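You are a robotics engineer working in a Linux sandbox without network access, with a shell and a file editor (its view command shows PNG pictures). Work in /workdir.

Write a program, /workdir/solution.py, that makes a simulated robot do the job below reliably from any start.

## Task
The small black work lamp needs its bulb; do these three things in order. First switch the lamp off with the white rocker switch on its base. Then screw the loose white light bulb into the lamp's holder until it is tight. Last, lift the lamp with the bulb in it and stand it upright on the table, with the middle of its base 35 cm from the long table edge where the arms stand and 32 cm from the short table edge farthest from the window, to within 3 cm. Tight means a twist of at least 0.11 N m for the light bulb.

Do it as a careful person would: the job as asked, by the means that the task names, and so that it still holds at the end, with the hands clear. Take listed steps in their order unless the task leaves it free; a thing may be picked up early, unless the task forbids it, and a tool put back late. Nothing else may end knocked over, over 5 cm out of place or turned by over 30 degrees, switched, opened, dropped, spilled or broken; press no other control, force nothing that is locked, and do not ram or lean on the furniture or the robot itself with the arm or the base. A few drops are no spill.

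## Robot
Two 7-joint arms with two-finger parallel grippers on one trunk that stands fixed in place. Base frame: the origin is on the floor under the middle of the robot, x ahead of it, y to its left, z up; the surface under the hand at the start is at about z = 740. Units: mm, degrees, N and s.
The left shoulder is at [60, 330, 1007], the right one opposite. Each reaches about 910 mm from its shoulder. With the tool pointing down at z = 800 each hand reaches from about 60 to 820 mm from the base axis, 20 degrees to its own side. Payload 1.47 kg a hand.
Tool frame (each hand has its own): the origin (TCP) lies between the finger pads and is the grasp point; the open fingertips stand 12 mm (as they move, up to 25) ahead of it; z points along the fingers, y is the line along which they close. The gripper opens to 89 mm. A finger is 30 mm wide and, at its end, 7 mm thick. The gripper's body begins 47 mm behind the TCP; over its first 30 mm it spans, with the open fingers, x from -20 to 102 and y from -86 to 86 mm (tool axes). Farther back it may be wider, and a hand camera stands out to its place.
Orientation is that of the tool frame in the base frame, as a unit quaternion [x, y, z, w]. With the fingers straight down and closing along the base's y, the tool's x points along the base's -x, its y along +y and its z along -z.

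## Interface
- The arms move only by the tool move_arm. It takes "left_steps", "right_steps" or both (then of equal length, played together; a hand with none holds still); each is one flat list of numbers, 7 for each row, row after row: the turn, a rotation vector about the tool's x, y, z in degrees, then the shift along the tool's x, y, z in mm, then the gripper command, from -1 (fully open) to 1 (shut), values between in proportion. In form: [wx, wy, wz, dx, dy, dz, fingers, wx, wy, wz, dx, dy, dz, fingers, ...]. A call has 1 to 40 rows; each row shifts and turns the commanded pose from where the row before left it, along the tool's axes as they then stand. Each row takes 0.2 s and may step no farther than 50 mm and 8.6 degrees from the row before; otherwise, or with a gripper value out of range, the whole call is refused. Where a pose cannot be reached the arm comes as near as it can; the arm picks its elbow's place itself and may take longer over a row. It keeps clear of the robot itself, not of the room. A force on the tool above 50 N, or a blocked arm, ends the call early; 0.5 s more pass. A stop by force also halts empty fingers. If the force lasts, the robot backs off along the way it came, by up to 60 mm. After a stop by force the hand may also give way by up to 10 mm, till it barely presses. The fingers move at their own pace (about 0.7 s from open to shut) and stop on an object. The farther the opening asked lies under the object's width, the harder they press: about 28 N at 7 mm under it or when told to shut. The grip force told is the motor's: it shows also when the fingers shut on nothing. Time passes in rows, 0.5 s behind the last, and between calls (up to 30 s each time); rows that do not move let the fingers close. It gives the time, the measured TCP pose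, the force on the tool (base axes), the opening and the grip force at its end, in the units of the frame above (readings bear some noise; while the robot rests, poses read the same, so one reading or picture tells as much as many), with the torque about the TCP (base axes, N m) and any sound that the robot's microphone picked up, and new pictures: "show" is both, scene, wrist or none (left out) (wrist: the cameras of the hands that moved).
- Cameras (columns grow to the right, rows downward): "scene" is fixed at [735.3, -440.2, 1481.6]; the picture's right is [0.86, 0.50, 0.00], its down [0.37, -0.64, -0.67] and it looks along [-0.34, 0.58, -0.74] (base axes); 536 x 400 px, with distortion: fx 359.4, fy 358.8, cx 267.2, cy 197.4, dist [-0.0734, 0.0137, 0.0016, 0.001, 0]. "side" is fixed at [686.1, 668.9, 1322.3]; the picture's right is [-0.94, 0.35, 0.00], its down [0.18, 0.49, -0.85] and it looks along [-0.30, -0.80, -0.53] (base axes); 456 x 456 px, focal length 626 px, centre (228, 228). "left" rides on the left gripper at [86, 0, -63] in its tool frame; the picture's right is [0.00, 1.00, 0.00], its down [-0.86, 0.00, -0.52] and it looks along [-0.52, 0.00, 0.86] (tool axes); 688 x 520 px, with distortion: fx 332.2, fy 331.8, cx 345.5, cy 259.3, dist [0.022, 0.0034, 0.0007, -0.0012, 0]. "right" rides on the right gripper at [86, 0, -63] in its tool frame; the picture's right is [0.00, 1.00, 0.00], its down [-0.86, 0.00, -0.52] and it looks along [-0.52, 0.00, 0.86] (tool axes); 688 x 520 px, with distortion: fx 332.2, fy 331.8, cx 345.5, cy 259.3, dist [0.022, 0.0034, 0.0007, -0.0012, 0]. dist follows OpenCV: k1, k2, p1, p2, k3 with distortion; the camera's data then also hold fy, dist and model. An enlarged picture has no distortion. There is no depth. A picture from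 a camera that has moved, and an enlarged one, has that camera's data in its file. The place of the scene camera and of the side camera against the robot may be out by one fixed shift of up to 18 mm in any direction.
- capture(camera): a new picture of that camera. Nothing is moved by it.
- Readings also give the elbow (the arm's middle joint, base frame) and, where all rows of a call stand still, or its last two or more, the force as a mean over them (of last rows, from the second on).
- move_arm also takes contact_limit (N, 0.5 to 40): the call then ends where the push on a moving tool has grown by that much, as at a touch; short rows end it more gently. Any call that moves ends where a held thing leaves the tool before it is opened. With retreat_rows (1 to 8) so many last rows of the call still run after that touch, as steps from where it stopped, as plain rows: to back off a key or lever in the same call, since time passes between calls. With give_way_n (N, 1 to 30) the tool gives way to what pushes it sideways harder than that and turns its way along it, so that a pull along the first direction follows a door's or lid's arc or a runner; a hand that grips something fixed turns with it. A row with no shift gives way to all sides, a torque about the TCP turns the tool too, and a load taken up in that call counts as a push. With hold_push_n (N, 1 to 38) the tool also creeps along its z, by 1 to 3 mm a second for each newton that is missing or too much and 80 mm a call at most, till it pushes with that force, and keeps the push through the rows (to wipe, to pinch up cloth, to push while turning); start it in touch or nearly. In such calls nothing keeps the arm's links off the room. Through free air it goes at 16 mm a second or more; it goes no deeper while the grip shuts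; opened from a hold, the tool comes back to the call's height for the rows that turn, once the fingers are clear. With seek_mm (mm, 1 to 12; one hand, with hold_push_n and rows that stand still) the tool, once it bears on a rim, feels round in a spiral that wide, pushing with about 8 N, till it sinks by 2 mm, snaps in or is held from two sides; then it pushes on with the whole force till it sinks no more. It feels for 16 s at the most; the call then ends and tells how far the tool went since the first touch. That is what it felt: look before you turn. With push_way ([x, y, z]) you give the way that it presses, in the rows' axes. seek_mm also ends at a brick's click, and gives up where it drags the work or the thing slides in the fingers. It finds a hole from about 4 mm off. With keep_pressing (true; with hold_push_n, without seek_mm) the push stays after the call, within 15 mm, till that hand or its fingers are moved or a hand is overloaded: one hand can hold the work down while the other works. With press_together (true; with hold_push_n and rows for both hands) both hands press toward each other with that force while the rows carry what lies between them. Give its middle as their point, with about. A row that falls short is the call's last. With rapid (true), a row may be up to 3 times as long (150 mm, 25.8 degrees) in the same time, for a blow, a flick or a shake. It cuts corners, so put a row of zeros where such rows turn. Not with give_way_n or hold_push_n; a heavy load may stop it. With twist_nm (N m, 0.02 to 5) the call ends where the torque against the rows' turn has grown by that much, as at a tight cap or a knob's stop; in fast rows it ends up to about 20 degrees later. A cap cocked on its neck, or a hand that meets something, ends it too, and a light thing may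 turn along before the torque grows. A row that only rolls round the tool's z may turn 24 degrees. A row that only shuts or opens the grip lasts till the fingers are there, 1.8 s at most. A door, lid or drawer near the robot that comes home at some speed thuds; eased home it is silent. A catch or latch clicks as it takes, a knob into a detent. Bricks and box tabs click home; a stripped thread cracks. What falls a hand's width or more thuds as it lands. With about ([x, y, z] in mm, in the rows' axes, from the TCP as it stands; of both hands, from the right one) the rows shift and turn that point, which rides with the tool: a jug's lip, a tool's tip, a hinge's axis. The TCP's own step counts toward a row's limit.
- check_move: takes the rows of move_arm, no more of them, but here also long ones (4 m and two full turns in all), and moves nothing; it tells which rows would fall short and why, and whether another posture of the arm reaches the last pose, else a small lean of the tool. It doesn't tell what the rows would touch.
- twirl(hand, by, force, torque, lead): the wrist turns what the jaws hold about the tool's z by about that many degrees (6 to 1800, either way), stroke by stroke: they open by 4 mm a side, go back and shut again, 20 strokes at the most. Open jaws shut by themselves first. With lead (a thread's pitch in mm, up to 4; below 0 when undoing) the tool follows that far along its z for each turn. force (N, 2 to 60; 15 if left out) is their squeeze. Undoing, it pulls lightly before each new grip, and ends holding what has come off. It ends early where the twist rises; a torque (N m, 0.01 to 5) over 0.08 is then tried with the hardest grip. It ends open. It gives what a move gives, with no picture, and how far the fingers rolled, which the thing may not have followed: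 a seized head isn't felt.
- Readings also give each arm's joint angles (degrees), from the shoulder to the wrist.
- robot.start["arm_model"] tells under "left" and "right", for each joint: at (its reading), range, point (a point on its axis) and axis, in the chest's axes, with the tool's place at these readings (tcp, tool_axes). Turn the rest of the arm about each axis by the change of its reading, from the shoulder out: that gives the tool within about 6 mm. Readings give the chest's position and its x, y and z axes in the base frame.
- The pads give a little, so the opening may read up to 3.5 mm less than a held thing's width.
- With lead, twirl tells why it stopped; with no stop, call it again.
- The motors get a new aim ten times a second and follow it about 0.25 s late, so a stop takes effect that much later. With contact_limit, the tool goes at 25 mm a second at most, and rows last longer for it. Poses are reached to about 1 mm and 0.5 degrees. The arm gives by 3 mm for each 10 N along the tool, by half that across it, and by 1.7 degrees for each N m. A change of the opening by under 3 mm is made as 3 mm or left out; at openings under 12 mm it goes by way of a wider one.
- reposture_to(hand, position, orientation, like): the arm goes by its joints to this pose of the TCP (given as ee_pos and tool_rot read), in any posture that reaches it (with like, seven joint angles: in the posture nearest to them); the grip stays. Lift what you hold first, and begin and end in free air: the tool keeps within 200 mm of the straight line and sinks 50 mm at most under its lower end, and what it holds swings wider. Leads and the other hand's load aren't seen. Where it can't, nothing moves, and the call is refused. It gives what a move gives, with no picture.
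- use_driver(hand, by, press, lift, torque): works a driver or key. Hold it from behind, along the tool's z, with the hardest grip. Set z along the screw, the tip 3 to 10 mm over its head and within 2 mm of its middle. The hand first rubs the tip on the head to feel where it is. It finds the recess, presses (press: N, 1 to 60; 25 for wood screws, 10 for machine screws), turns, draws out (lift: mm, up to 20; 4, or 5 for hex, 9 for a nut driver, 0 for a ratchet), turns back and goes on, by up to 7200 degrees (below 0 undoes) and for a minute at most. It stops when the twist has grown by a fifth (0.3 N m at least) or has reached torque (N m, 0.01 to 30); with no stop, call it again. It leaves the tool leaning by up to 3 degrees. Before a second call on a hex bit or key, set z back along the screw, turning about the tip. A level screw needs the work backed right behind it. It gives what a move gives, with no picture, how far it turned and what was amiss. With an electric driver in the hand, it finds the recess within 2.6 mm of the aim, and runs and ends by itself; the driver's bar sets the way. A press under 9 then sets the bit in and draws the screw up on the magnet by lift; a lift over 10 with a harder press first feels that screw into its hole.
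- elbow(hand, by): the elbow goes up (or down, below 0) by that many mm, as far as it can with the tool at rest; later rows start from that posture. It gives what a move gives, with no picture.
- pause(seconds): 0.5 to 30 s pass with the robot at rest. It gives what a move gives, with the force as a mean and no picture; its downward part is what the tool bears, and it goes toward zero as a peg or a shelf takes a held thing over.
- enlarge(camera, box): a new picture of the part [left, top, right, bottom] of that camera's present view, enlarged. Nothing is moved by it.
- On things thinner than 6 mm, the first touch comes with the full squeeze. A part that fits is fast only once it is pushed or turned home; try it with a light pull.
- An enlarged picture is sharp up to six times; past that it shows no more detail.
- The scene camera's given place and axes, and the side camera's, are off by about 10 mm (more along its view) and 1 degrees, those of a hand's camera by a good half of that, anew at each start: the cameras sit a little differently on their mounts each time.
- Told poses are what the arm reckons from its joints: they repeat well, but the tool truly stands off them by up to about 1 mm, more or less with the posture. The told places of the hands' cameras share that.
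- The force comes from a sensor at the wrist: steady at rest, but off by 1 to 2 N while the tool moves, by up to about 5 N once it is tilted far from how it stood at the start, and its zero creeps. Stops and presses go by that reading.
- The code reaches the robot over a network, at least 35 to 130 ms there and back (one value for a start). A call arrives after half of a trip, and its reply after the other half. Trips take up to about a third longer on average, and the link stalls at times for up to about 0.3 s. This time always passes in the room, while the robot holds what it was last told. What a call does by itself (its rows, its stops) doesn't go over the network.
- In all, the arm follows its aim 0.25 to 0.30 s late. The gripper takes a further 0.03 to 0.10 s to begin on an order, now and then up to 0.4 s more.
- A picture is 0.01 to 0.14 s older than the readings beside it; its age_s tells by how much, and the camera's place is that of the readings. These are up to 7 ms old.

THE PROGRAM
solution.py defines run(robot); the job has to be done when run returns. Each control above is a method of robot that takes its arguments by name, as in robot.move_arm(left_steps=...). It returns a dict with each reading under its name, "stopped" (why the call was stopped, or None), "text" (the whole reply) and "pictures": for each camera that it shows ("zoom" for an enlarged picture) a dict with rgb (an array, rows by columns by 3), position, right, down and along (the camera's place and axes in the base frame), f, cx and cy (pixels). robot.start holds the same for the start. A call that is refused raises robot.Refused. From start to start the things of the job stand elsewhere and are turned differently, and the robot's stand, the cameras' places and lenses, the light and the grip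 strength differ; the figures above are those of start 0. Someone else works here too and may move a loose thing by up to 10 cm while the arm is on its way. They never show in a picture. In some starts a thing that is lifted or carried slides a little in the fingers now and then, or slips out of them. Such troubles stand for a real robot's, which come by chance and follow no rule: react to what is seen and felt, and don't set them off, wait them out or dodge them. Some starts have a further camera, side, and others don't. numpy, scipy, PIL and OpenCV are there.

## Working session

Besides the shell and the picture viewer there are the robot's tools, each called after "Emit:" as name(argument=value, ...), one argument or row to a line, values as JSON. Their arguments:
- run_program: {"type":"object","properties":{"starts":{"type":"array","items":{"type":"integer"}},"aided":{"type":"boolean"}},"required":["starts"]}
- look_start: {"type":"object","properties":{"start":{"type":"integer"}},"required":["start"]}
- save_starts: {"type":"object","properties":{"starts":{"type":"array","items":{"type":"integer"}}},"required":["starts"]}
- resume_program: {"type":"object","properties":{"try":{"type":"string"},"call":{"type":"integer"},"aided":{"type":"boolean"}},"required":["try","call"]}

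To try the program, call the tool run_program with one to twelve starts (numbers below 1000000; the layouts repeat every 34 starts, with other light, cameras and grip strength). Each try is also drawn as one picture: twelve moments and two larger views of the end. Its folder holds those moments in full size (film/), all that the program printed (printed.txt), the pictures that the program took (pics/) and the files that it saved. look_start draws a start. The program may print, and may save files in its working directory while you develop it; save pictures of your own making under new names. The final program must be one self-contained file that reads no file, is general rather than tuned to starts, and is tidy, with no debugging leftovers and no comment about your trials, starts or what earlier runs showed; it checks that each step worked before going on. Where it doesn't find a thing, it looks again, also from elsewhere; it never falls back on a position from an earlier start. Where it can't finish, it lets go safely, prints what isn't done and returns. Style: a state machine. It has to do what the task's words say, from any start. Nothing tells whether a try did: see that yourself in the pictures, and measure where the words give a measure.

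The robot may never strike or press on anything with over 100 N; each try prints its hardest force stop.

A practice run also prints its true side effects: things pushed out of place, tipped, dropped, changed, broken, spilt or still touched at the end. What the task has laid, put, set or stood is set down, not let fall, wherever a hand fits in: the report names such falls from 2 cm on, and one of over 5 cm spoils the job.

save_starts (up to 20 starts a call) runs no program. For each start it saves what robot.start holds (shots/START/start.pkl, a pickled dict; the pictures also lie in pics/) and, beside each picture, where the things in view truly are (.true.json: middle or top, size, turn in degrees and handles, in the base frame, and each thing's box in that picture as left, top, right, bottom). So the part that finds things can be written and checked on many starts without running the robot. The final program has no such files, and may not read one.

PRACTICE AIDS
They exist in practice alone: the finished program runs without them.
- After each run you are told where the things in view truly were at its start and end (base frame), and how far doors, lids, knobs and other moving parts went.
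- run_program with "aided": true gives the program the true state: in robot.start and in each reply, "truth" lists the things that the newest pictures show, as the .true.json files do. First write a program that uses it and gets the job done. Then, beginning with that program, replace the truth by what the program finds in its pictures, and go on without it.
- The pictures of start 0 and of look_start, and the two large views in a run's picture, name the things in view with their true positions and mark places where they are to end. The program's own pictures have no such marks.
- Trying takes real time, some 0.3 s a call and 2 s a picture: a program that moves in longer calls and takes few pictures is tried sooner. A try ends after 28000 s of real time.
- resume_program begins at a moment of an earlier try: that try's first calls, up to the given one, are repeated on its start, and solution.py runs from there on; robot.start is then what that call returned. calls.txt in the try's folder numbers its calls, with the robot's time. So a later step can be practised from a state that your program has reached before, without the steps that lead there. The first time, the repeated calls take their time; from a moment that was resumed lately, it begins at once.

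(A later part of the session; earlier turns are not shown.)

View /workdir/runs/038_start371022/film.png

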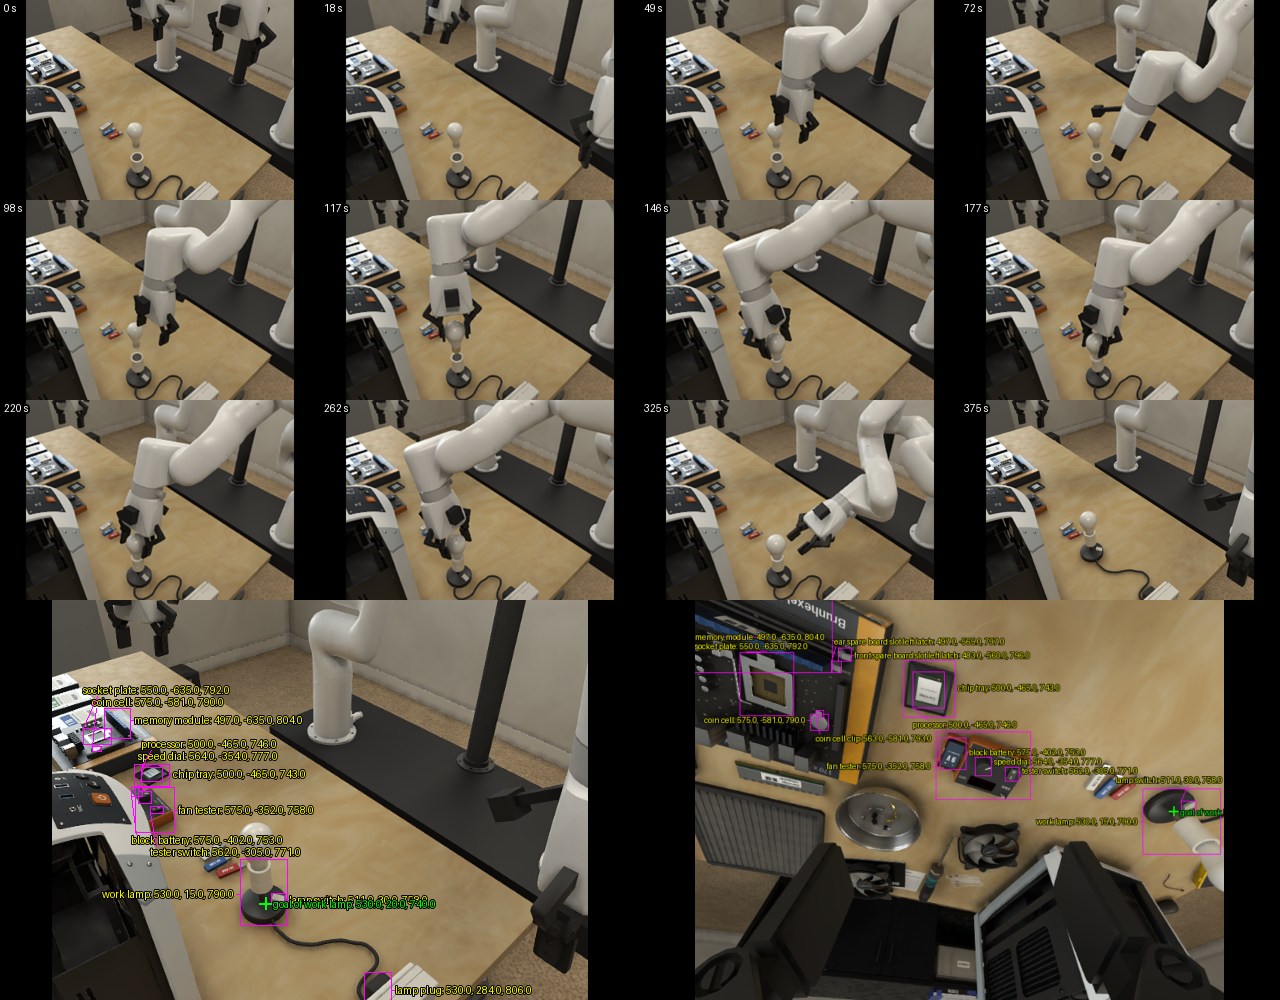

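```bash
cd /workdir && sed -n 1,520p solution.py
```

```text
"""Switches the work lamp off, screws its bulb in and stands the lamp at a measured place on the table.

Both hand cameras look at the lamp and the bulb; models of the two are fitted to the pictures, which also
calibrates the cameras. Every motion is first played through on a model of the arm and of the room.
The job itself is the state machine in `Job`. Units are mm, degrees, N and N m, in the base frame.
"""
import itertools
from collections import Counter, deque, namedtuple

import cv2
import numpy as np
from scipy import ndimage
from scipy.optimize import least_squares
from scipy.spatial.transform import Rotation

UP = np.array([0.0, 0.0, 1.0])
TABLE_Z = 740.0
FROM_LONG_EDGE, FROM_SHORT_EDGE = 350.0, 320.0


class Trouble(Exception):
    """A step did not go as planned."""


# ---------------------------------------------------------------- geometry

def unit(v):
    return v / np.maximum(np.linalg.norm(v, axis=-1, keepdims=True), 1e-12)


def turn(vector):
    """Rotation matrix of a rotation vector in radians."""
    return cv2.Rodrigues(np.asarray(vector, float))[0]


def turn_vector(matrix):
    return cv2.Rodrigues(np.ascontiguousarray(matrix))[0].ravel()


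def about_z(degrees):
    return turn([0.0, 0.0, np.radians(degrees)])


def heading(degrees):
    a = np.radians(degrees)
    return np.stack([np.cos(a), np.sin(a), np.zeros_like(a)], -1)


def azimuth(v):
    return np.degrees(np.arctan2(v[..., 1], v[..., 0]))


def wrap(degrees):
    return (degrees + 180.0) % 360.0 - 180.0


def ramp(x, low, high):
    return np.clip((x - low) / (high - low), 0.0, 1.0)


def soften(r):
    """Residuals whose squares give outliers little weight."""
    return np.sign(r) * np.sqrt(np.log1p(r * r))


def on_table(xy, height=0.0):
    return np.array([xy[0], xy[1], TABLE_Z + height])


def leaning(side, lean, roll=0.0):
    """Tool axes with the fingers down and the body leaning toward azimuth `side`, where at roll 0 the camera is."""
    return about_z(side) @ turn([0.0, np.radians(lean), 0.0]) @ np.diag([1.0, -1.0, -1.0]) @ about_z(roll)


class Pose(namedtuple("Pose", "origin axes")):
    def place(self, points):
        return self.origin + points @ self.axes.T

    def local(self, points):
        return (points - self.origin) @ self.axes

    def relative(self, other):
        """The pose `other` in this frame."""
        return Pose(self.local(other.origin), self.axes.T @ other.axes)

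    def absolute(self, other):
        """The pose that is `other` in this frame."""
        return Pose(self.place(other.origin), self.axes @ other.axes)

    def shifted(self, by):
        return Pose(self.origin + by, self.axes)

    def turned(self, degrees, centre):
        """This pose turned about the vertical through `centre`."""
        rotation = about_z(degrees)
        return Pose(centre + rotation @ (self.origin - centre), rotation @ self.axes)

    def gap(self, other):
        angle = np.linalg.norm(turn_vector(self.axes.T @ other.axes))
        return np.linalg.norm(other.origin - self.origin), np.degrees(angle)


def path(poses, step, angle):
    """The poses after the first, with more between them so that none is over `step` and `angle` from the last."""
    out = []
    for a, b in zip(poses, poses[1:]):
        count = int(np.ceil(max(*np.divide(a.gap(b), (step, angle)), 0.01)))
        twist = turn_vector(a.axes.T @ b.axes)
        for share in np.arange(1, count + 1) / count:
            out.append(Pose(a.origin + share * (b.origin - a.origin), a.axes @ turn(share * twist)))
    return out


# ---------------------------------------------------------------- pictures

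class View:
    """A hand camera's picture without distortion.

    `light` and `blueness` are measured against the table's wood, and `ground` marks bare wood or carpet.
    `mount` is that camera's estimated error (shift, turn); `hand` is the gripper, which hides a part of the scene.
    """

    def __init__(self, picture, mount, hand):
        self.mount, self.hand = mount, hand
        self.told_eye = np.array(picture["position"], float)
        self.told_axes = unit(np.array([picture["right"], picture["down"], picture["along"]], float))
        self.f, self.centre = picture["f"], np.array([picture["cx"], picture["cy"]])
        rgb = picture["rgb"]
        if "dist" in picture:
            ideal = np.array([[self.f, 0, self.centre[0]], [0, self.f, self.centre[1]], [0, 0, 1]])
            real = ideal.copy()
            real[1, 1] = picture["fy"]
            distortion = np.array(picture["dist"], float)
            maps = cv2.initUndistortRectifyMap(real, distortion, None, ideal, rgb.shape[1::-1], cv2.CV_32F)
            rgb = cv2.remap(rgb, *maps, cv2.INTER_LINEAR, borderMode=cv2.BORDER_REPLICATE)
        self.size = np.array(rgb.shape[1::-1])
        red, green, blue = cv2.split(np.log(cv2.GaussianBlur(rgb.astype(np.float32), (0, 0), 0.8) + 6))
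        self.light, self.blueness, greenness = (red + green + blue) / 3, blue - red, green - (red + blue) / 2
        wood = (self.blueness < -0.3) & (self.blueness > -0.8) & (greenness > 0.04) & (self.light > 4.2)
        if wood.sum() < 500:
            wood = self.blueness <= np.percentile(self.blueness, 20)
        self.light -= np.median(self.light[wood])
        self.blueness -= np.percentile(self.blueness[wood], 40)
        greenness -= np.median(greenness[wood])
        self.ground = (np.abs(self.blueness) < 0.19) & (np.abs(greenness + 0.02) < 0.07) & (self.light > -0.9)

    def camera(self, mount=None):
        mount = self.mount if mount is None else mount
        return self.told_eye + mount[:3] @ self.told_axes, turn(mount[3:]) @ self.told_axes

    @property
    def eye(self):
        return self.camera()[0]

    def project(self, points, mount=None):
        eye, axes = self.camera(mount)
        local = (points - eye) @ axes.T
        return self.centre + self.f * local[..., :2] / np.maximum(local[..., 2:], 1e-3)

    def outline(self, points, tangents):
        """The pixels of a contour, and its normals in the picture."""
        uv = self.project(points)
        return uv, unit(self.project(points + 0.1 * tangents) - uv)[..., ::-1] * [1, -1]

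    def pixels(self, image, uv, outside=0.0):
        flat = np.clip(uv.reshape(-1, 2), -9, 9999).astype(np.float32)
        padded = np.concatenate([flat, np.zeros((1024 - len(flat) % 1024, 2), np.float32)]).reshape(-1, 1024, 2)
        values = cv2.remap(image, padded, None, cv2.INTER_LINEAR, borderValue=(outside,) * 3)
        return values.reshape((-1,) + image.shape[2:])[:len(flat)].reshape(uv.shape[:-1] + image.shape[2:])

    def sample(self, image, points, outside=0.0):
        return self.pixels(image, self.project(points), outside)

    @property
    def pale(self):
        return ramp(self.blueness, 0.10, 0.24) * ramp(self.light, -0.55, -0.3)

    @property
    def dark(self):
        return ramp(-self.light, 0.35, 0.7) * ramp(self.blueness, 0.05, 0.2)


GRID_X, GRID_Y = np.arange(200.0, 900.0, 4.0), np.arange(-500.0, 500.0, 4.0)
GRID = np.stack(np.meshgrid(GRID_X, GRID_Y, [TABLE_Z], indexing="ij"), -1)[:, :, 0]


def lamp_likeness(view, feet, with_bulb):
    """How much the picture looks as if the lamp stood at each of `feet`."""
    near = unit((view.eye - feet) * [1, 1, 0])
    side = np.cross(UP, near)

    def mean(image, spots):
        return np.mean([view.sample(image, feet + a * near + b * side + c * UP) for a, b, c in spots], axis=0)

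    arc = np.radians([-100, -65, -30, 0, 30, 65, 100])
    dark, pale = view.dark, view.pale
    base = mean(dark, [(31 * np.cos(a), 31 * np.sin(a), 13) for a in arc])
    around = mean(dark, [(47 * np.cos(a), 47 * np.sin(a), 0) for a in arc])
    if with_bulb:
        return np.sqrt(np.clip(base - around, 0, 1) * globe_likeness(view, feet + SEATED * UP))
    holder = mean(pale, [(0, -15, 101), (0, 15, 101), (15, 0, 101), (-15, 0, 101), (18, 0, 90), (18, 0, 75), (18, 0, 60)])
    beside = mean(pale, [(0, s * 26, h) for s in (-1, 1) for h in (65, 85, 101)])
    return np.sqrt(np.clip(base - around, 0, 1) * np.clip(holder - beside, 0, 1))


def globe_likeness(view, centres):
    """How much the picture looks as if the bulb's globe were at each of `centres`."""
    sight = unit(centres - view.eye)
    a = unit(np.cross(sight, [0.6, 0.8, 0.0]))
    b = np.cross(sight, a)
    pale = view.pale * ramp(view.light, -0.3, -0.05)

    def ring(radius, count):
        angles = np.arange(count) * 2 * np.pi / count
        return np.array([view.sample(pale, centres + radius * (np.cos(t) * a + np.sin(t) * b)) for t in angles])

    rim = ring(21, 12)
    return np.clip(rim - ring(33, 12), 0, 1).mean(0) * ring(11, 6).mean(0)


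def best_place(maps):
    """The grid cell on which three pictures agree best, each allowed a small camera error, and their mean likeness."""
    agreed = np.sort([ndimage.maximum_filter(m, 5) for m in maps], axis=0)[-3:].mean(0)
    cell = np.unravel_index(np.argmax(agreed + 0.3 * ndimage.gaussian_filter(np.mean(maps, 0), 1.5)), agreed.shape)
    return GRID[cell], agreed[cell]


def globe_rim(eye, radius):
    """Points and tangents of the outline that a globe round the origin has from `eye`."""
    sight, share = unit(eye), radius / np.linalg.norm(eye, axis=-1, keepdims=True)
    a, angles = unit(np.cross(sight, [0.6, 0.8, 0.0])), np.radians(np.arange(0, 360, 6.0))[:, None]
    out = np.cos(angles) * a + np.sin(angles) * np.cross(sight, a)
    return radius * (share * sight + np.sqrt(1 - share ** 2) * out), np.cross(sight, out)


class Shape:
    """A solid of revolution: its outline (height, radius), its crisp circles, and a globe round the origin.

    `flanks` are the ranges of height over which its sides show as edges; `marks` are two heights on its axis.
    """

    def __init__(self, outline, circles, flanks, marks, globe=0.0):
        self.heights, self.radii = np.array(outline, float).T
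        self.circles, self.flanks, self.globe = circles, flanks, globe
        self.marks = np.outer(marks, UP)
        height, radius = np.mgrid[-150:200, 0:150]
        self.field = ndimage.distance_transform_edt((radius > self.radius(height)) & (np.hypot(height, radius) >= globe))
        rings = [*outline, *((globe * np.sin(a), globe * np.cos(a)) for a in np.radians([0, 45, 85]) if globe)]
        self.hull = np.concatenate([r * heading(np.arange(0, 360, 30.0)) + h * UP for h, r in rings])

    def radius(self, height):
        return np.interp(height, self.heights, self.radii, left=-1, right=-1)

    def distance(self, points):
        cells = [points[..., 2] + 150, np.hypot(points[..., 0], points[..., 1])]
        return ndimage.map_coordinates(self.field, cells, order=1, mode="nearest")

    def hides(self, points, eye):
        ray = points[..., None, :] + np.arange(0.5, 130.0, 2.0)[:, None] * unit(eye - points)[..., None, :]
        inside = np.hypot(ray[..., 0], ray[..., 1]) < self.radius(ray[..., 2]) - 0.7
        return (inside | (np.linalg.norm(ray, axis=-1) < self.globe - 0.7)).any(-1)

    def contour(self, eye):
        """Points and tangents of the edges that are seen from `eye`, all in the solid's own frame."""
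        points, tangents = [], []
        for height, radius in self.circles:
            out = heading(np.linspace(0, 360, int(20 + radius), endpoint=False))
            points.append(radius * out + height * UP)
            tangents.append(np.cross(UP, out))
        for low, high in self.flanks:
            height = np.arange(low, high, 2.5)
            radius = self.radius(height)
            slope = self.radius(height + 0.5) - self.radius(height - 0.5)
            cosine = (radius + slope * (eye[2] - height)) / np.hypot(*eye[:2])
            seen = np.abs(cosine) < 1
            for sign in (-1, 1):
                out = heading(azimuth(eye) + sign * np.degrees(np.arccos(cosine[seen])))
                points.append(radius[seen, None] * out + height[seen, None] * UP)
                tangents.append(unit(slope[seen, None] * out + UP))
        if self.globe:
            rim, along = globe_rim(eye, self.globe)
            free = (rim[:, 2] > self.heights[-1]) & ~self.hides(rim, 2 * rim - eye)
            points.append(rim[free])
            tangents.append(along[free])
        points, tangents = np.concatenate(points), np.concatenate(tangents)
        seen = ~self.hides(points, eye)
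        return points[seen], tangents[seen]


RIM_HEIGHT, CAP_DEPTH, GLOBE_RADIUS = 101.0, 78.3, 26.9
INSERTED, SEATED, PITCH = 161.5, 154.3, 3.6
HOLDER_WIDTH, HOLDER_SLACK, HOLDER_GRIP_HEIGHT = 36.2, 2.5, 86.0
UPRIGHT, LYING_TILT = np.eye(3), 78.3
GLOBE_STEPS = np.arange(-24.0, 24.1, 0.7)
LAMP = Shape([(0, 38.5), (13, 38.5), (16, 5), (53.4, 5), (53.5, 18.3), (RIM_HEIGHT, 18.3)], flanks=[(56, 99)],
             circles=[(RIM_HEIGHT, 18.35), (RIM_HEIGHT, 13.5), (53.5, 18.3), (1, 38.5), (12.7, 38.5)], marks=(10, RIM_HEIGHT))
BULB = Shape([(-CAP_DEPTH, 12.0), (-53.1, 12.5), (-44, 13.8), (-34, 18.2), (-29, 19.8), (-15, 22.3)], globe=GLOBE_RADIUS,
             flanks=[(-71, -54), (-52, -18)], circles=[(-53.1, 12.4), (-72.7, 12.0)], marks=(0, -60))


class Thing:
    """A shape at rest in one place, and what the cameras saw of it there."""

    def __init__(self, shape, pose):
        self.shape, self.pose, self.sightings = shape, pose, []

    @property
    def hull(self):
        return self.pose.place(self.shape.hull)

    def distance(self, points):
        return self.shape.distance(self.pose.local(points))

    def hides(self, points, eye):
        return self.shape.hides(self.pose.local(points), self.pose.local(eye))


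class Edges:
    """The edges in a picture, at the scale that things have near `point`."""

    def __init__(self, view, point):
        self.view = view
        self.scale = view.f / np.linalg.norm(point - view.eye)
        blurred = cv2.GaussianBlur(np.dstack([view.light, 1.5 * view.blueness]), (0, 0), max(0.25 * self.scale, 0.5))
        self.slopes = [cv2.Sobel(blurred, cv2.CV_32F, *order) * self.scale / 8 for order in ((1, 0), (0, 1))]

    def strength(self, uv, normals):
        across = sum(self.view.pixels(self.slopes[k], uv) * normals[..., k, None] for k in (0, 1))
        return np.linalg.norm(across, axis=-1)

    def merit(self, uv, normals):
        """How well each contour lies on edges that stand out from the texture beside them."""
        on, left, right = (np.tanh(self.strength(uv + d * self.scale * normals, normals) / 0.15) for d in (0, -2.5, 2.5))
        return np.sum(on - (left + right) / 2, axis=-1) / max(uv.shape[-2], 50)

    def globe(self, middle, spread):
        """The likeliest centre of the globe on a grid round the pose `middle`; `spread` holds the steps along its axes."""
        view, merits = self.view, []
        centres = middle.place(np.array(list(itertools.product(*spread))))
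        for part in np.array_split(centres[:, None], len(spread[0])):
            uv = view.project(part + globe_rim(view.eye - part, GLOBE_RADIUS)[0])
            merits.append(self.merit(uv, unit(uv - view.project(part))))
        return centres[np.concatenate(merits).argmax()]

    def bulb_merit(self, pose):
        points, tangents = BULB.contour(pose.local(self.view.eye))
        return self.merit(*self.view.outline(pose.place(points), tangents @ pose.axes.T))


def loose_bulb_guesses(view, seen):
    """The likeliest poses of a standing and of a lying bulb whose globe shows about in the direction of `seen`."""
    lying = [about_z(side) @ turn([0.0, np.radians(LYING_TILT), 0.0]) for side in range(0, 360, 3)]
    for height, attitudes in ((CAP_DEPTH, [UPRIGHT]), (GLOBE_RADIUS, lying)):
        middle = seen + (view.eye - seen) * (TABLE_Z + height - seen[2]) / (view.eye[2] - seen[2])
        edges = Edges(view, middle)
        globe = edges.globe(Pose(middle, UPRIGHT), [GLOBE_STEPS, GLOBE_STEPS, (-3, 0, 3)])
        yield max((Pose(globe, axes) for axes in attitudes), key=edges.bulb_merit)


def held_bulb_guess(view, tool, axes):
    """The likeliest pose of a bulb that may have slid in the fingers: first of its globe, then of its neck."""
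    edges = Edges(view, tool.origin)
    globe = edges.globe(tool, [GLOBE_STEPS, (-1.2, 0, 1.2), GLOBE_STEPS])
    sight, found = unit(view.eye - globe), []
    rolls = np.array([turn(a * sight) for a in np.radians(np.arange(-35, 35.1))])
    for pitch in np.radians(np.arange(-36, 36.1, 1.5)):
        pitched = turn(pitch * unit(np.cross(sight, axes[:, 2]))) @ axes
        points, tangents = BULB.contour((view.eye - globe) @ pitched)
        turned = (rolls @ pitched).swapaxes(1, 2)
        merit = edges.merit(*view.outline(globe + points @ turned, tangents @ turned))
        found.append((merit.max(), rolls[merit.argmax()] @ pitched))
    return Pose(globe, max(found, key=lambda entry: entry[0])[1])


class Fit:
    """A shape laid onto the edges of one picture.

    It is sought within `search` mm of the guessed poses and may tilt by about `tilt` degrees; the things in
    `screens` may hide parts of it. `support` is the share of its contour on which an edge was found.
    """

    def __init__(self, view, shape, guesses, search, tilt=1.0, screens=()):
        self.view, self.shape, self.screens = view, shape, screens
        edges = Edges(view, guesses[0].origin)
        self.scale = edges.scale
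        self.pose = guess = max((self.slide(edges, guess, search) for guess in guesses), key=lambda found: found[0])[1]
        for reach in (3.0, 2.0, 1.2, 1.0):
            self.snap(edges, reach)
            self.settle(guess, tilt)
        self.support = np.sum(np.abs(self.misses(self.pose)) < 0.5) / max(self.count, 50)

    @property
    def pose(self):
        """Kept relative to the camera, so that it follows when the camera's calibration gets better."""
        eye, axes = self.view.camera()
        return Pose(eye + self.relative.origin @ axes, axes.T @ self.relative.axes)

    @pose.setter
    def pose(self, pose):
        eye, axes = self.view.camera()
        self.relative = Pose(axes @ (pose.origin - eye), axes @ pose.axes)

    def trace(self, pose):
        """The contour's points in sight, their pixels and its normals there."""
        points, tangents = self.shape.contour(pose.local(self.view.eye))
        uv, normals = self.view.outline(pose.place(points), tangents @ pose.axes.T)
        seen = np.all((uv > 3) & (uv < self.view.size - 4), axis=1)
        for thing in (self.view.hand, *self.screens):
            seen &= ~thing.hides(pose.place(points), self.view.eye)
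        return points[seen], uv[seen], normals[seen]

    def slide(self, edges, guess, search):
        steps = np.arange(-search, search + 0.1, 0.6)
        shifts = np.stack(np.meshgrid(steps, steps), -1).reshape(-1, 1, 2)
        eye, axes = self.view.camera()
        best = -1.0, guess
        for farther in np.arange(-(search // 4), search // 4 + 1) * 4.0:
            pose = guess.shifted(farther * unit(guess.origin - eye))
            points, uv, normals = self.trace(pose)
            depth = (pose.place(points) - eye) @ axes[2]
            score = np.concatenate([edges.merit(uv + self.view.f * row / depth[:, None], normals)
                                    for row in np.array_split(shifts, 8)])
            if score.max() > best[0]:
                best = score.max(), pose.shifted(shifts[score.argmax(), 0] @ axes[:2])
        return best

    def snap(self, edges, reach):
        points, uv, normals = self.trace(self.pose)
        offsets = np.arange(-reach, reach + 0.01, 0.1)
        line = uv[:, None] + self.scale * offsets[:, None] * normals[:, None]
        strength = edges.strength(line, normals[:, None])
        peak = np.argmax(strength * np.exp(-(offsets / reach) ** 2), axis=1)
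        rows = np.arange(len(uv))
        for _ in range(4):
            around = np.clip(peak[:, None] + [-1, 0, 1], 0, len(offsets) - 1)
            peak = around[rows, strength[rows[:, None], around].argmax(1)]
        good = (strength[rows, peak] > 0.05) & (peak > 0) & (peak < len(offsets) - 1)
        self.count = len(uv)
        self.points, self.normals, self.found = points[good], normals[good], line[rows, peak][good]

    def misses(self, pose):
        """How far, in mm, the edges found lie from the shape at that pose."""
        return np.sum((self.view.project(pose.place(self.points)) - self.found) * self.normals, axis=1) / self.scale

    def settle(self, guess, tilt):
        start = self.pose

        def moved(x):
            return Pose(start.origin + x[:3], turn(np.radians(x[3:])) @ start.axes)

        def residuals(x):
            pose = moved(x)
            drift = np.degrees(turn_vector(pose.axes @ guess.axes.T))
            return np.r_[soften(self.misses(pose) / 0.3), (pose.origin - guess.origin) / 5, drift / tilt]

        self.pose = moved(least_squares(residuals, np.zeros(6), max_nfev=15).x)


def calibrate(mounts, things):
    """Finds the cameras' mounting errors and the things' places that agree best with all sightings."""
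    usual = np.array([4, 4, 10, 0.008, 0.008, 0.008])
    split = 6 * len(mounts)

    def residuals(x):
        trial = {id(mount): error * usual for mount, error in zip(mounts, x[:split].reshape(-1, 6))}
        out = [x[:split]]
        for thing, shift in zip(things, x[split:].reshape(-1, 2)):
            marks = thing.pose.place(thing.shape.marks) + np.r_[shift, 0]
            for fit in thing.sightings:
                eye, axes = fit.view.camera(trial[id(fit.view.mount)])
                misses = (marks - eye) @ axes.T - fit.relative.place(thing.shape.marks)
                out.append(np.ravel(misses / [0.5, 0.5, 1.0]))
        return np.concatenate(out)

    guess = np.r_[np.ravel(np.divide(mounts, usual)), np.zeros(2 * len(things))]
    x = least_squares(residuals, guess, loss="soft_l1", f_scale=2.0, max_nfev=60).x
    for mount, error in zip(mounts, x[:split].reshape(-1, 6)):
        mount[:] = error * usual
    for thing, shift in zip(things, x[split:].reshape(-1, 2)):
        thing.pose = thing.pose.shifted(np.r_[shift, 0])


ROCKER_PIVOT = np.array([24.7, 2.1, 17.4])
ROCKER_HALF = np.array([9.65, 6.6])
ROCKER_TOP = 4.4
ROCKER_ON, ROCKER_OFF = 1.5, -18.5


def on_rocker(xy, tilt):
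    """Points of the rocker's face, whose outer end is raised by `tilt` degrees, in the frame of the lamp's base."""
    return ROCKER_PIVOT + np.c_[xy, np.full(len(xy), ROCKER_TOP)] @ turn([0.0, -np.radians(tilt), 0.0]).T


def in_picture(fit, points, yaws):
    """Pixels of points on the lamp's base, turned by each of `yaws`, and whether the holder leaves them in sight."""
    turned = np.array([points @ about_z(yaw).T for yaw in yaws])
    return fit.view.project(fit.pose.place(turned)), ~LAMP.hides(turned, fit.pose.local(fit.view.eye))


ROCKER_PATCH = on_rocker(np.array([(a, b) for a in (-7, -2.5, 2.5, 7) for b in (-4.5, 0, 4.5)]), 0)


def rocker_yaw(fits):
    """The lamp's turn at which a white patch lies where its rocker is, and how much of that patch was seen."""
    yaws = np.arange(0.0, 360.0, 3.0)
    score = np.zeros(len(yaws))
    for fit in fits:
        uv, seen = in_picture(fit, ROCKER_PATCH, yaws)
        white = ramp(fit.view.blueness, 0.1, 0.2) * ramp(fit.view.light, -0.3, -0.1)
        score += np.mean(seen * (2 * fit.view.pixels(white, uv) - 1), axis=1)
    score = ndimage.gaussian_filter1d(score, 1.5, mode="wrap")
    return yaws[score.argmax()], score.max()


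def rocker_match(fit, yaws, tilts):
    """How well the outline of the rocker's face fits one picture, for each tilt and each turn of the lamp."""
    view = fit.view
    uv, seen = in_picture(fit, ROCKER_PATCH, [np.mean(yaws)])
    if seen.mean() < 0.3:
        return np.zeros((len(tilts), len(yaws)))
```

```bash
cd /workdir && sed -n 520,1060p solution.py
```

```text
        return np.zeros((len(tilts), len(yaws)))
    light, blueness = (np.median(view.pixels(image, uv[seen])) for image in (view.light, view.blueness))
    face = ramp(view.light - light, -0.2, -0.06) * ramp(view.blueness - blueness, -0.16, -0.06)
    corners = np.array([(1, 1), (-1, 1), (-1, -1), (1, -1), (1, 1)]) * ROCKER_HALF
    rim = np.concatenate([np.linspace(a, b, 12)[1:-1] for a, b in zip(corners, corners[1:])])
    outward = np.repeat([(0, 1), (-1, 0), (0, -1), (1, 0)], 10, axis=0)
    slack = np.array(list(itertools.product((-0.6, 0, 0.6), repeat=2)))[:, None, None] * fit.scale
    table = []
    for tilt in tilts:
        score = 0.0
        for margin in (0.4, 1.0):
            inner, _ = in_picture(fit, on_rocker(rim - margin * outward, tilt), yaws)
            outer, seen = in_picture(fit, on_rocker(rim + margin * outward, tilt), yaws)
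            score = score + np.mean(seen * (view.pixels(face, inner + slack) - view.pixels(face, outer + slack)), -1) / 2
        table.append(score.max(0))
    return np.array(table)


def read_rocker(fits):
    """The lamp's turn, and by how much "off" fits better than "on"; None if too little of the rocker was seen."""
    yaw, amount = rocker_yaw(fits)
    if amount < 0.6:
        return None
    yaws = yaw + np.arange(-12, 12.1, 1.0)
    on, off = sum(rocker_match(fit, yaws, (ROCKER_ON, ROCKER_OFF)) for fit in fits)
    return yaws[np.maximum(on, off).argmax()], off.max() - on.max()


CORD_EXIT = -68.0


def unwinding_turns(views, foot, yaw, toward):
    """Turns of the lamp that may make its cord leave toward azimuth `toward`, not wound round the base; likeliest first."""
    def likelihood(degrees):
        out = heading(yaw + CORD_EXIT + np.linspace(0, degrees, 24))
        spots = np.arange(43.0, 110.0, 1.5)[:, None, None] * out + 3 * UP
        found, seen = 0.0, 0.0
        for view in views:
            free = ~LAMP.hides(spots - 2 * out, view.eye - foot)
            cord = view.sample(view.dark, foot + spots) * view.sample(view.ground.astype(np.float32), foot + spots + 10 * out)
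            found, seen = found + free[0] * (cord * free).max(0), seen + free[0]
        return np.sum(found / np.maximum(seen, 1)) / max(np.count_nonzero(seen), 1) - abs(degrees) / 500

    short = wrap(toward - yaw - CORD_EXIT)
    best, other = sorted((short, short - 360 * np.sign(short)), key=likelihood, reverse=True)
    return [best, other] if abs(other) < 250 else [best]


def table_edge(views, outward, stretch, span):
    """Points on the table's straight edge that faces about azimuth `outward`, where wood steps down to a darker floor."""
    distances = np.arange(*span, 2.0)
    best = 0.35, None
    for normal in heading(outward + np.arange(-8, 8.1, 0.5)):
        points = distances[:, None, None] * normal + np.linspace(*stretch, 40)[:, None] * np.cross(UP, normal) + TABLE_Z * UP
        votes = 0
        for view in views:
            inner, outer, beyond = (view.sample(view.light, points + d * normal, np.nan) for d in (-3, 3, 16))
            step = ndimage.gaussian_filter1d(np.nan_to_num(inner - outer), 1.0, axis=0)
            wood = (np.abs(view.sample(view.blueness, points - 4 * normal)) < 0.19) & (inner > -0.3)
            cord = beyond - outer > np.maximum(step / 2, 0.15)
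            votes = votes + (wood & ~cord & (step > 0.08) & (step == ndimage.maximum_filter1d(step, 7, axis=0)))
        score = np.minimum(ndimage.convolve1d(1.0 * votes, [0.3, 0.7, 1.0, 0.7, 0.3], axis=0), 1).mean(1)
        if score.max() > best[0]:
            first = np.argmax(score > 0.6 * score.max())
            band = slice(max(first - 3, 0), first + 8)
            best = score.max(), np.repeat(points[band].reshape(-1, 3), votes[band].ravel(), axis=0)
    if best[1] is None:
        raise Trouble("an edge of the table was not found")
    return best[1]


def measure_table(views):
    """The lamp's goal, and the azimuth that the short edge away from the window faces."""
    long_edge = table_edge(views, 180, (-150, 200), (-420, -100))
    short_edge = table_edge(views, 90, -long_edge[:, 0].mean() - np.array([280, 20]), (100, 520))

    def residuals(x):
        goal = on_table(x)
        return soften(np.r_[(long_edge - goal) @ heading(x[2] + 90) - FROM_LONG_EDGE,
                            (short_edge - goal) @ heading(x[2]) - FROM_SHORT_EDGE] / 2)

    x = least_squares(residuals, [long_edge[:, 0].mean() + FROM_LONG_EDGE, short_edge[:, 1].mean() - FROM_SHORT_EDGE, 90.0]).x
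    return on_table(x), x[2]


class Room:
    """Distances to the bulky things on the table; space counts as taken until a picture shows it empty."""

    CELL = 6.0
    LOW = np.array([120.0, -620.0, TABLE_Z])

    def __init__(self, shoulders):
        self.levels = self.LOW + self.CELL * np.moveaxis(np.mgrid[:140, :207, :40:2], 0, -1)
        self.ceiling = np.where(np.min([self.span(s) for s in shoulders], axis=0) < 560, TABLE_Z + 140, 2000.0)
        self.views, self.field = deque(maxlen=24), None

    def span(self, point):
        return np.linalg.norm(self.levels[:, :, 0, :2] - point[:2], axis=-1)

    def add(self, view):
        self.views.append(view)
        self.field = None

    def leave_out(self, centre, radius):
        """Takes a thing that is modelled by itself out of the map."""
        self.ceiling[self.span(centre) < radius] = TABLE_Z
        self.field = None

    def heights(self):
        free = np.zeros(self.levels.shape[:3], bool)
        for view in self.views:
            ground = cv2.erode(cv2.medianBlur(view.ground.astype(np.uint8), 5), np.ones((3, 3), np.uint8))
            free |= view.sample(ground.astype(np.float32), self.levels) > 0.9
        airy = ndimage.minimum_filter1d(free, 3, axis=2, origin=-1)
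        z = self.levels[..., 2]
        tops = airy & ~np.pad(airy, ((0, 0), (0, 0), (1, 0)))[:, :, :-1] & (z < TABLE_Z + 140)
        heights = np.maximum(np.where(airy, z, np.inf).min(2), np.where(tops, z, 0).max(2))
        return ndimage.grey_opening(np.minimum(heights, self.ceiling), size=(5, 5))

    def distance(self, points):
        if self.field is None:
            above = TABLE_Z + self.CELL * np.arange(1, 81) > self.heights()[..., None]
            self.field = self.CELL * ndimage.distance_transform_edt(above).astype(np.float32)
        cells = np.moveaxis((points - self.LOW) / self.CELL, -1, 0)
        return ndimage.map_coordinates(self.field, cells, order=1, mode="nearest")


# ---------------------------------------------------------------- the arms

OPEN, AJAR, NARROW, SHUT = 89.0, 72.0, 54.0, 0.0
CAMERA_PLACE = np.array([86.0, 0.0, -63.0])
CAMERA_AXES = unit(np.array([[0.0, 1.0, 0.0], [-0.855, 0.0, -0.518], [-0.518, 0.0, 0.855]]))
CAMERA_DIP = 58.8


class Gripper:
    """The gripper at one opening, with its camera and the wrist, as boxes and as points all over them."""

    def __init__(self, width):
        self.reach = tip = np.interp(width, [35, 54, 71, 89], [24.5, 22.0, 18.5, 12.0])
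        pad = width / 2
        finger = [(-15, 15, pad, pad + 6.5, tip - 40, tip, 10), (-8, 8, pad + 6, pad + 13, tip - 50, tip - 8, 10),
                  (-14, 14, pad + 6, pad + 27, -46, -20, 14)]
        body = [(-14, 14, 30, 50 + 0.41 * width, -68, -33, 14), (-25, 25, 0, 50, -80, -46, 13),
                (-35, 35, 0, 50, -150, -80, 25), (-55, -32, 0, 15, -118, -78, 20), (70, 108, 0, 15, -100, -62, 13),
                (37, 80, 0, 13, -125, -90, 22), (-35, 35, 0, 35, -290, -150, 35)]
        half = np.concatenate([list(itertools.product(*(np.linspace(a, b, int(np.ceil((b - a) / box[6])) + 1)
                                                        for a, b in zip(box[0:6:2], box[1:6:2])))) for box in finger + body])
        self.points = np.unique(np.r_[half, half * [1, -1, 1]], axis=0)
        self.lows, self.highs = np.array(finger)[:, 0:6:2] - 1, np.array(finger)[:, 1:6:2] + 1

    def hides(self, points, eye):
        ray = points[:, None] + np.linspace(0, 1, 100)[:, None] * (eye - points)[:, None]
        ray[..., 1] = np.abs(ray[..., 1])
        return np.all((ray[..., None, :] > self.lows) & (ray[..., None, :] < self.highs), axis=-1).any((1, 2))


class Arm:
    """One arm: its readings, its motions, and a model of its joints that tells where a motion will take them."""

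    def __init__(self, robot, readings, side):
        self.robot, self.readings, self.side = robot, readings, side
        self.opening, self.heard = OPEN, ""
        self.load = np.zeros((0, 3))
        self.mount = np.zeros(6)
        model = readings["arm_model"][side]
        chest = Pose(np.array(readings["chest position"]), np.array(readings["chest axes"]).T)
        self.rest, self.limits = np.radians(model["at"]), np.radians(model["range"]).T
        self.pivots, self.hinges = chest.place(np.array(model["point"])), unit(np.array(model["axis"]) @ chest.axes.T)
        self.rest_pose = Pose(chest.place(np.array(model["tcp"])), self.pose.axes)
        self.shoulder = self.pivots[0]

    def read(self, name):
        return np.array(self.readings[f"{self.side}_{name}"], float)

    @property
    def pose(self):
        return Pose(self.read("ee_pos"), Rotation.from_quat(self.read("tool_rot")).as_matrix())

    @property
    def joints(self):
        return np.radians(self.read("joint angles"))

    @property
    def hand(self):
        return Thing(Gripper(self.read("width")), self.pose)

    def forward(self, joints):
        """The tool's pose, and a point and the axis of each joint."""
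        rotation, shift = np.eye(3), np.zeros(3)
        pivots, hinges = np.empty((7, 3)), np.empty((7, 3))
        for k in range(7):
            pivots[k], hinges[k] = rotation @ self.pivots[k] + shift, rotation @ self.hinges[k]
            rotation = rotation @ turn(self.hinges[k] * (joints[k] - self.rest[k]))
            shift = pivots[k] - rotation @ self.pivots[k]
        return Pose(rotation @ self.rest_pose.origin + shift, rotation @ self.rest_pose.axes), pivots, hinges

    def forearm(self, joints):
        """Points inside the forearm and the wrist's housing, which is wide along the sixth joint's axis."""
        _, pivots, hinges = self.forward(joints)
        back = hinges[4] * np.sign(hinges[4] @ (pivots[3] - pivots[4]))
        return np.array([pivots[4] + along * back + aside * hinges[5] for along in range(0, 300, 60) for aside in (-45, 45)])

    def solve(self, joints, goal, swivel=None):
        """The least change of `joints` that reaches the nearby pose `goal`; `swivel` draws the third joint that way."""
        for _ in range(2 if swivel is None else 4):
            pose, pivots, hinges = self.forward(joints)
            jacobian = np.vstack([np.cross(hinges, pose.origin - pivots).T / 300, hinges.T])
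            error = np.r_[(goal.origin - pose.origin) / 300, turn_vector(goal.axes @ pose.axes.T)]
            drift = np.zeros(7)
            if swivel is not None:
                drift[2] = np.clip(np.radians(swivel) - joints[2], -0.15, 0.15)
            step = np.linalg.solve(jacobian @ jacobian.T + 1e-4 * np.eye(6), error - jacobian @ drift)
            joints = joints + drift + jacobian.T @ step
        return joints

    def follow(self, joints, poses):
        """The postures that the arm goes through along `poses`, or None where it can't do so with ease."""
        postures = []
        for pose in poses:
            before, joints = joints, self.solve(joints, pose)
            room = np.minimum(joints - self.limits[0], self.limits[1] - joints)
            room_before = np.minimum(before - self.limits[0], self.limits[1] - before)
            cramped = (room < np.radians(4)) & (room < room_before)
            if cramped.any() or np.abs(joints - before).max() > np.radians(22) or joints[3] < np.radians(40):
                return None
            postures.append(joints)
        return postures

    def postures(self, goal):
        """Elbow-up postures that reach `goal`."""
        for swivel in (0, -30, 30):
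            joints = self.rest
            for pose in path([self.rest_pose, goal], 40, 12) + [goal]:
                joints = self.solve(joints, pose, swivel)
            joints = self.solve(joints, goal)
            joints[::2] = np.radians(wrap(np.degrees(joints[::2])))
            if max(self.forward(joints)[0].gap(goal)) < 1:
                yield joints

    def call(self, control, **arguments):
        try:
            reply = getattr(self.robot, control)(**arguments)
        except self.robot.Refused as refusal:
            raise Trouble(f"{control} was refused ({refusal})") from refusal
        self.readings.update({name: value for name, value in reply.items() if name.startswith(("left_", "right_"))})
        self.heard = str(reply.get("heard"))
        return reply

    def rows(self, poses, step=40.0, angle=8.0):
        poses = [self.pose] + path([self.pose, *poses], step, angle)
        fingers = 1 - 2 * self.opening / OPEN
        return [[*np.degrees(turn_vector(a.axes.T @ b.axes)), *a.local(b.origin), fingers] for a, b in zip(poses, poses[1:])]

    def move(self, poses, step=40.0, angle=8.0, **stops):
        """Goes through `poses` in straight lines; gives the reason if the motion was stopped."""
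        rows = self.rows(poses, step, angle)
        for k in range(0, len(rows), 40):
            steps = {f"{self.side}_steps": np.ravel(rows[k:k + 40]).tolist()}
            stopped = self.call("move_arm", **steps, **stops)["stopped"]
            if stopped:
                return stopped
        return None

    def go(self, poses, step=40.0, angle=8.0, **stops):
        """A motion through free air, which has to arrive."""
        stopped = self.move(poses, step, angle, **stops)
        distance, angle = self.pose.gap(poses[-1])
        if stopped or distance > 12 or angle > 5:
            raise Trouble(f"the {self.side} hand did not get there ({stopped or 'out of reach'})")

    def creep(self, poses):
        """A slow motion close to things, which ends at a touch."""
        self.go(poses, 5, 5, contact_limit=12)

    def settle(self, goal):
        for _ in range(2):
            distance, angle = self.pose.gap(goal)
            if distance > 1.0 or angle > 0.8:
                self.go([goal], 10, 4)

    def grip(self, opening):
        self.opening = opening
        self.move([self.pose])
        return float(self.read("width"))

    def reposture(self, pose, joints):
        self.call("reposture_to", hand=self.side, position=pose.origin.tolist(), like=np.degrees(joints).tolist(),
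                  orientation=Rotation.from_matrix(pose.axes).as_quat().tolist())
        if self.pose.gap(pose)[0] > 12:
            raise Trouble(f"the {self.side} arm did not change its posture")

    def go_home(self):
        """Takes an easy posture with the fingers down, in front of the shoulder."""
        home = Pose(on_table(self.shoulder + 340 * heading(10 * np.sign(self.shoulder[1])), 330), leaning(180, 0))
        self.reposture(home, next(self.postures(home), self.rest))

    def change_posture(self, pose, joints):
        try:
            self.reposture(pose, joints)
        except Trouble:
            self.go_home()
            self.reposture(pose, joints)

    def force_at_rest(self):
        self.call("pause", seconds=0.5)
        return self.read("force")

    def feel_way(self, goal):
        """Creeps to `goal` so gently that a cord in the way is felt; tells whether the way was free."""
        unloaded = self.force_at_rest()
        for limit in (2.5, 2.5, 4.0):
            stopped = self.move([goal], 4, contact_limit=limit)
            if np.linalg.norm(self.force_at_rest() - unloaded) > 1.5:
                return False
            if not stopped:
                return True
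        return False

    def press_down(self, most, drag):
        """Presses in short, slow pushes until something clicks or the force is `most`, and tells whether it clicked.

        The hand is steered so that it also pulls sideways, by `drag` for each newton. It ends where it began.
        """
        unloaded, felt, pushes = self.force_at_rest(), np.zeros(3), []
        while len(pushes) < 20 and felt[2] < most and "click" not in self.heard:
            pushes.append(np.clip(0.2 * (felt + felt[2] * drag), -1.5, 1.5) * [1, 1, 0] - 2 * UP)
            if self.move([self.pose.shifted(pushes[-1])], 0.7):
                break
            felt = self.read("force") - unloaded
        clicked = "click" in self.heard
        self.move([self.pose.shifted(-sum(pushes))], 8)
        return clicked

    def view(self, points=None):
        """A picture of the hand's camera: all of it, or enlarged round `points`."""
        if points is None:
            return View(self.call("capture", camera=self.side)["pictures"][self.side], self.mount, self.hand)
        picture = self.readings["pictures"][self.side]
        local = (self.pose.local(points) - CAMERA_PLACE) @ CAMERA_AXES.T - self.mount[:3]
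        uv = picture["f"] * local[:, :2] / np.maximum(local[:, 2:], 1.0) + [picture["cx"], picture["cy"]]
        size = np.array(picture["rgb"].shape[1::-1])
        extent = size * min(1.0, np.max((np.ptp(uv, axis=0) + 50) / size))
        corner = np.clip((uv.min(0) + uv.max(0) - extent) / 2, 0, size - extent)
        box = np.r_[corner, corner + extent].astype(int).tolist()
        return View(self.call("enlarge", camera=self.side, box=box)["pictures"]["zoom"], self.mount, self.hand)


# ---------------------------------------------------------------- planning

Option = namedtuple("Option", "arm poses detail", defaults=[None])


class Planner:
    """Picks among ways of doing a step and brings a hand there, clear of the room and of the things in `things`."""

    def __init__(self, arms):
        self.arms = arms
        self.room = Room([arm.shoulder for arm in arms])
        self.things = {}
        self.working = set(arms)

    def gaps(self, poses, points):
        """For each pose, how near these points of the tool come to the room, to the things and to the table."""
        found = []
        for k in range(0, len(poses), 100):
            placed = np.array([pose.place(points) for pose in poses[k:k + 100]])
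            near = [thing.distance(placed).min(1) for thing in self.things.values()] + [np.full(len(placed), 150.0)]
            found.append([self.room.distance(placed).min(1), np.min(near, axis=0), placed[..., 2].min(1) - TABLE_Z])
        return np.hstack(found)

    def clear(self, poses, points, margins):
        return all(gap.min() >= margin for gap, margin in zip(self.gaps(poses, points), margins))

    def fits(self, option, points, margins):
        """Whether there is space for an option; beyond its second pose the things count no more, as they are moved."""
        return (self.clear(path(option.poses[:1] + option.poses[:2], 20, 15), points, margins)
                and self.clear(path(option.poses[:1] + option.poses, 20, 15), points, (margins[0], 0, margins[2])))

    def arm_clear(self, arm, postures):
        core = np.array([arm.forearm(joints) for joints in postures[::-2]])
        near = [thing.distance(core) for thing in self.things.values()]
        return np.min([self.room.distance(core), core[..., 2] - TABLE_Z, *near]) > 60

    def passage(self, arm, joints, poses, points):
        """The postures along a way through free air, or None if it is not clear or not in reach."""
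        steps = path(poses, 20, 8)
        ends = self.gaps([poses[0], poses[-1]], points)
        margins = [min(wanted, gap.min() - 2) for wanted, gap in zip((25, 20, 20), ends)]
        postures = self.clear(steps, points, margins) and arm.follow(joints, steps)
        return postures if postures and self.arm_clear(arm, postures) else None

    @staticmethod
    def raised(pose):
        return pose.shifted(max(TABLE_Z + 250 - pose.origin[2], 0) * UP)

    @staticmethod
    def drawn_in(arm, pose):
        out = (pose.origin - arm.shoulder) * [1, 1, 0]
        return Pose(on_table(arm.shoulder + 420 * unit(out), 310), pose.axes)

    def ways_out(self, arm, pose):
        """Ways from `pose` to the free air in front of the shoulder."""
        back, inward = pose.shifted(-70 * pose.axes[:, 2]), self.drawn_in(arm, pose)
        aside = [pose.shifted(along * pose.axes[:, 0] + 20 * UP) for along in (70, -70)]
        return [[self.raised(pose), inward], [back, self.raised(back), inward], [inward], [pose.shifted(60 * UP), inward],
                *([first, inward] for first in (back, *aside))]

    def way_out(self, arm, joints, pose, points):
        """The first of the ways out that is clear and in reach, and the posture at its end."""
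        for way in self.ways_out(arm, pose):
            postures = self.passage(arm, joints, [pose, *way], points)
            if postures:
                return way, postures[-1]
        return None, None

    def can_work(self, option, joints):
        """Whether the arm can go through the option's poses from this posture, and get away afterward."""
        arm, last = option.arm, option.poses[-1]
        postures = arm.follow(joints, path(option.poses[:1] + option.poses, 20, 8))
        return bool(postures) and self.arm_clear(arm, postures) and any(
            arm.follow(postures[-1], path([last, *way], 20, 8)) for way in self.ways_out(arm, last)[:2])

    def direct_way(self, option, points):
        arm, goal = option.arm, option.poses[0]
        start = arm.pose
        for way in ([goal], [self.raised(start), self.raised(goal), goal]):
            postures = self.passage(arm, arm.joints, [start, *way], points)
            if postures and self.can_work(option, postures[-1]) and self.way_out(arm, postures[-1], goal, points)[0]:
                return way
        return None

    def fresh_way(self, option, points):
        """A posture in free air and the way on from it, planned backward from the work."""
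        arm, goal = option.arm, option.poses[0]
        for joints in arm.postures(goal):
            if self.can_work(option, joints):
                way, posture = self.way_out(arm, joints, goal, points)
                if way:
                    return posture, way[::-1] + [goal]
        return None, None

    def withdraw(self, arm, points, step=40.0):
        """Takes a hand to the free air; where no way there is surely clear, it creeps along the roomiest one."""
        def promise(way):
            steps = path([arm.pose, *way], 20, 8)
            return bool(arm.follow(arm.joints, steps)), np.minimum(self.gaps(steps, points).min(0), 15).mean()

        clear, _ = self.way_out(arm, arm.joints, arm.pose, points)
        if clear:
            arm.go(clear, step)
        else:
            arm.creep(max(self.ways_out(arm, arm.pose), key=promise))

    def park(self, arm):
        if arm in self.working:
            points = np.r_[arm.hand.shape.points, arm.load]
            self.withdraw(arm, points)
            swing = np.sign(arm.shoulder[1]) * 15 - azimuth(arm.pose.origin - arm.shoulder)
            way = [arm.pose.turned(share * swing, arm.shoulder) for share in np.linspace(0, 1, 5)]
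            if self.passage(arm, arm.joints, way, points):
                arm.go(way)
            else:
                arm.go_home()
            self.working.remove(arm)

    def travel(self, arm, way, points, step):
        """Goes along `way`, and creeps at its end where that is low enough to meet a thing that was moved."""
        top = max((thing.hull[:, 2].max() for thing in self.things.values()), default=TABLE_Z)
        steps = path([arm.pose, *way], step, 8)
        low = len(list(itertools.takewhile(lambda pose: pose.place(points)[:, 2].min() < top + 10, steps[::-1])))
        if low < len(steps):
            arm.go(steps[:len(steps) - low], 1.1 * step, 8.5)
        if low:
            arm.creep(steps[-low:])

    def plans(self, options, gripper, margins):
        """The options that can be carried out, each with the posture to take first, if any, and the way to it."""
        clear = (option for option in options if self.fits(option, gripper, margins))
        first = list(itertools.islice(clear, 8))
        direct = ((o, None, self.direct_way(o, np.r_[gripper, o.arm.load])) for o in first)
        fresh = ((o, *self.fresh_way(o, np.r_[gripper, o.arm.load])) for o in itertools.chain(first, clear))
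        return ((option, joints, way) for option, joints, way in itertools.chain(direct, fresh) if way)

    def approach(self, options, opening, margins=(10, 4, 6), alone=True, step=40.0):
        """Brings a hand to the first pose of the first option that it can carry out, and gives that option."""
        gripper = Gripper(opening).points
        for option, joints, way in itertools.islice(self.plans(options, gripper, margins), 6):
            arm, points = option.arm, np.r_[gripper, option.arm.load]
            for other in self.arms:
                if alone and other is not arm:
                    self.park(other)
            self.working.add(arm)
            if joints is not None:
                self.withdraw(arm, points, step)
                arm.change_posture(way.pop(0), joints)
            if not len(arm.load):
                arm.opening = opening
            self.travel(arm, way, points, step)
            if len(option.poses) == 1 or self.can_work(option, arm.joints):
                return option
        raise Trouble("no clear way was found")


# ---------------------------------------------------------------- seeing

STATIONS = [((300, 170, -15), (450, 160, 8), (430, 170, 25)), ((290, 200, -5), (400, 240, 14), (480, 150, 22))]


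def looking(arm, target, side, dip, distance, roll):
    """The option of looking down at `target` from azimuth `side`, the camera rolled about its line of sight."""
    sight = -heading(side) * np.cos(np.radians(dip)) - UP * np.sin(np.radians(dip))
    axes = turn(np.radians(roll) * sight) @ leaning(side, CAMERA_DIP - dip)
    return Option(arm, [Pose(target - distance * sight - axes @ CAMERA_PLACE, axes)])


def fit_lamp(view, guess, search, screens=()):
    """The lamp's fit near `guess`; where that is poor, the lamp is also sought leaning to any side."""
    fits = [Fit(view, LAMP, [guess], search, 2.0, screens)]
    if fits[0].support < 0.6:
        holder = guess.place(HOLDER_GRIP_HEIGHT * UP)
        tilts = [turn(np.radians(7) * axis) @ guess.axes for axis in heading(np.arange(0, 360, 45.0))]
        guesses = [Pose(holder - HOLDER_GRIP_HEIGHT * axes[:, 2], axes) for axes in tilts]
        fits.append(Fit(view, LAMP, guesses, search, 3.0, screens))
    return max(fits, key=lambda fit: fit.support)


class Sight:
    """What the cameras have found out about the lamp, the bulb and the room."""

    def __init__(self, arms, planner):
        self.arms, self.planner, self.things = arms, planner, planner.things
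        self.views, self.surveyed, self.sighted = planner.room.views, [], []
        self.looks, self.surveys = Counter(), 0
        self.yaw = 0.0
        for arm in arms:
            planner.room.add(View(arm.readings["pictures"][arm.side], arm.mount, arm.hand))

    @property
    def lamp(self):
        return self.things["lamp"]
```

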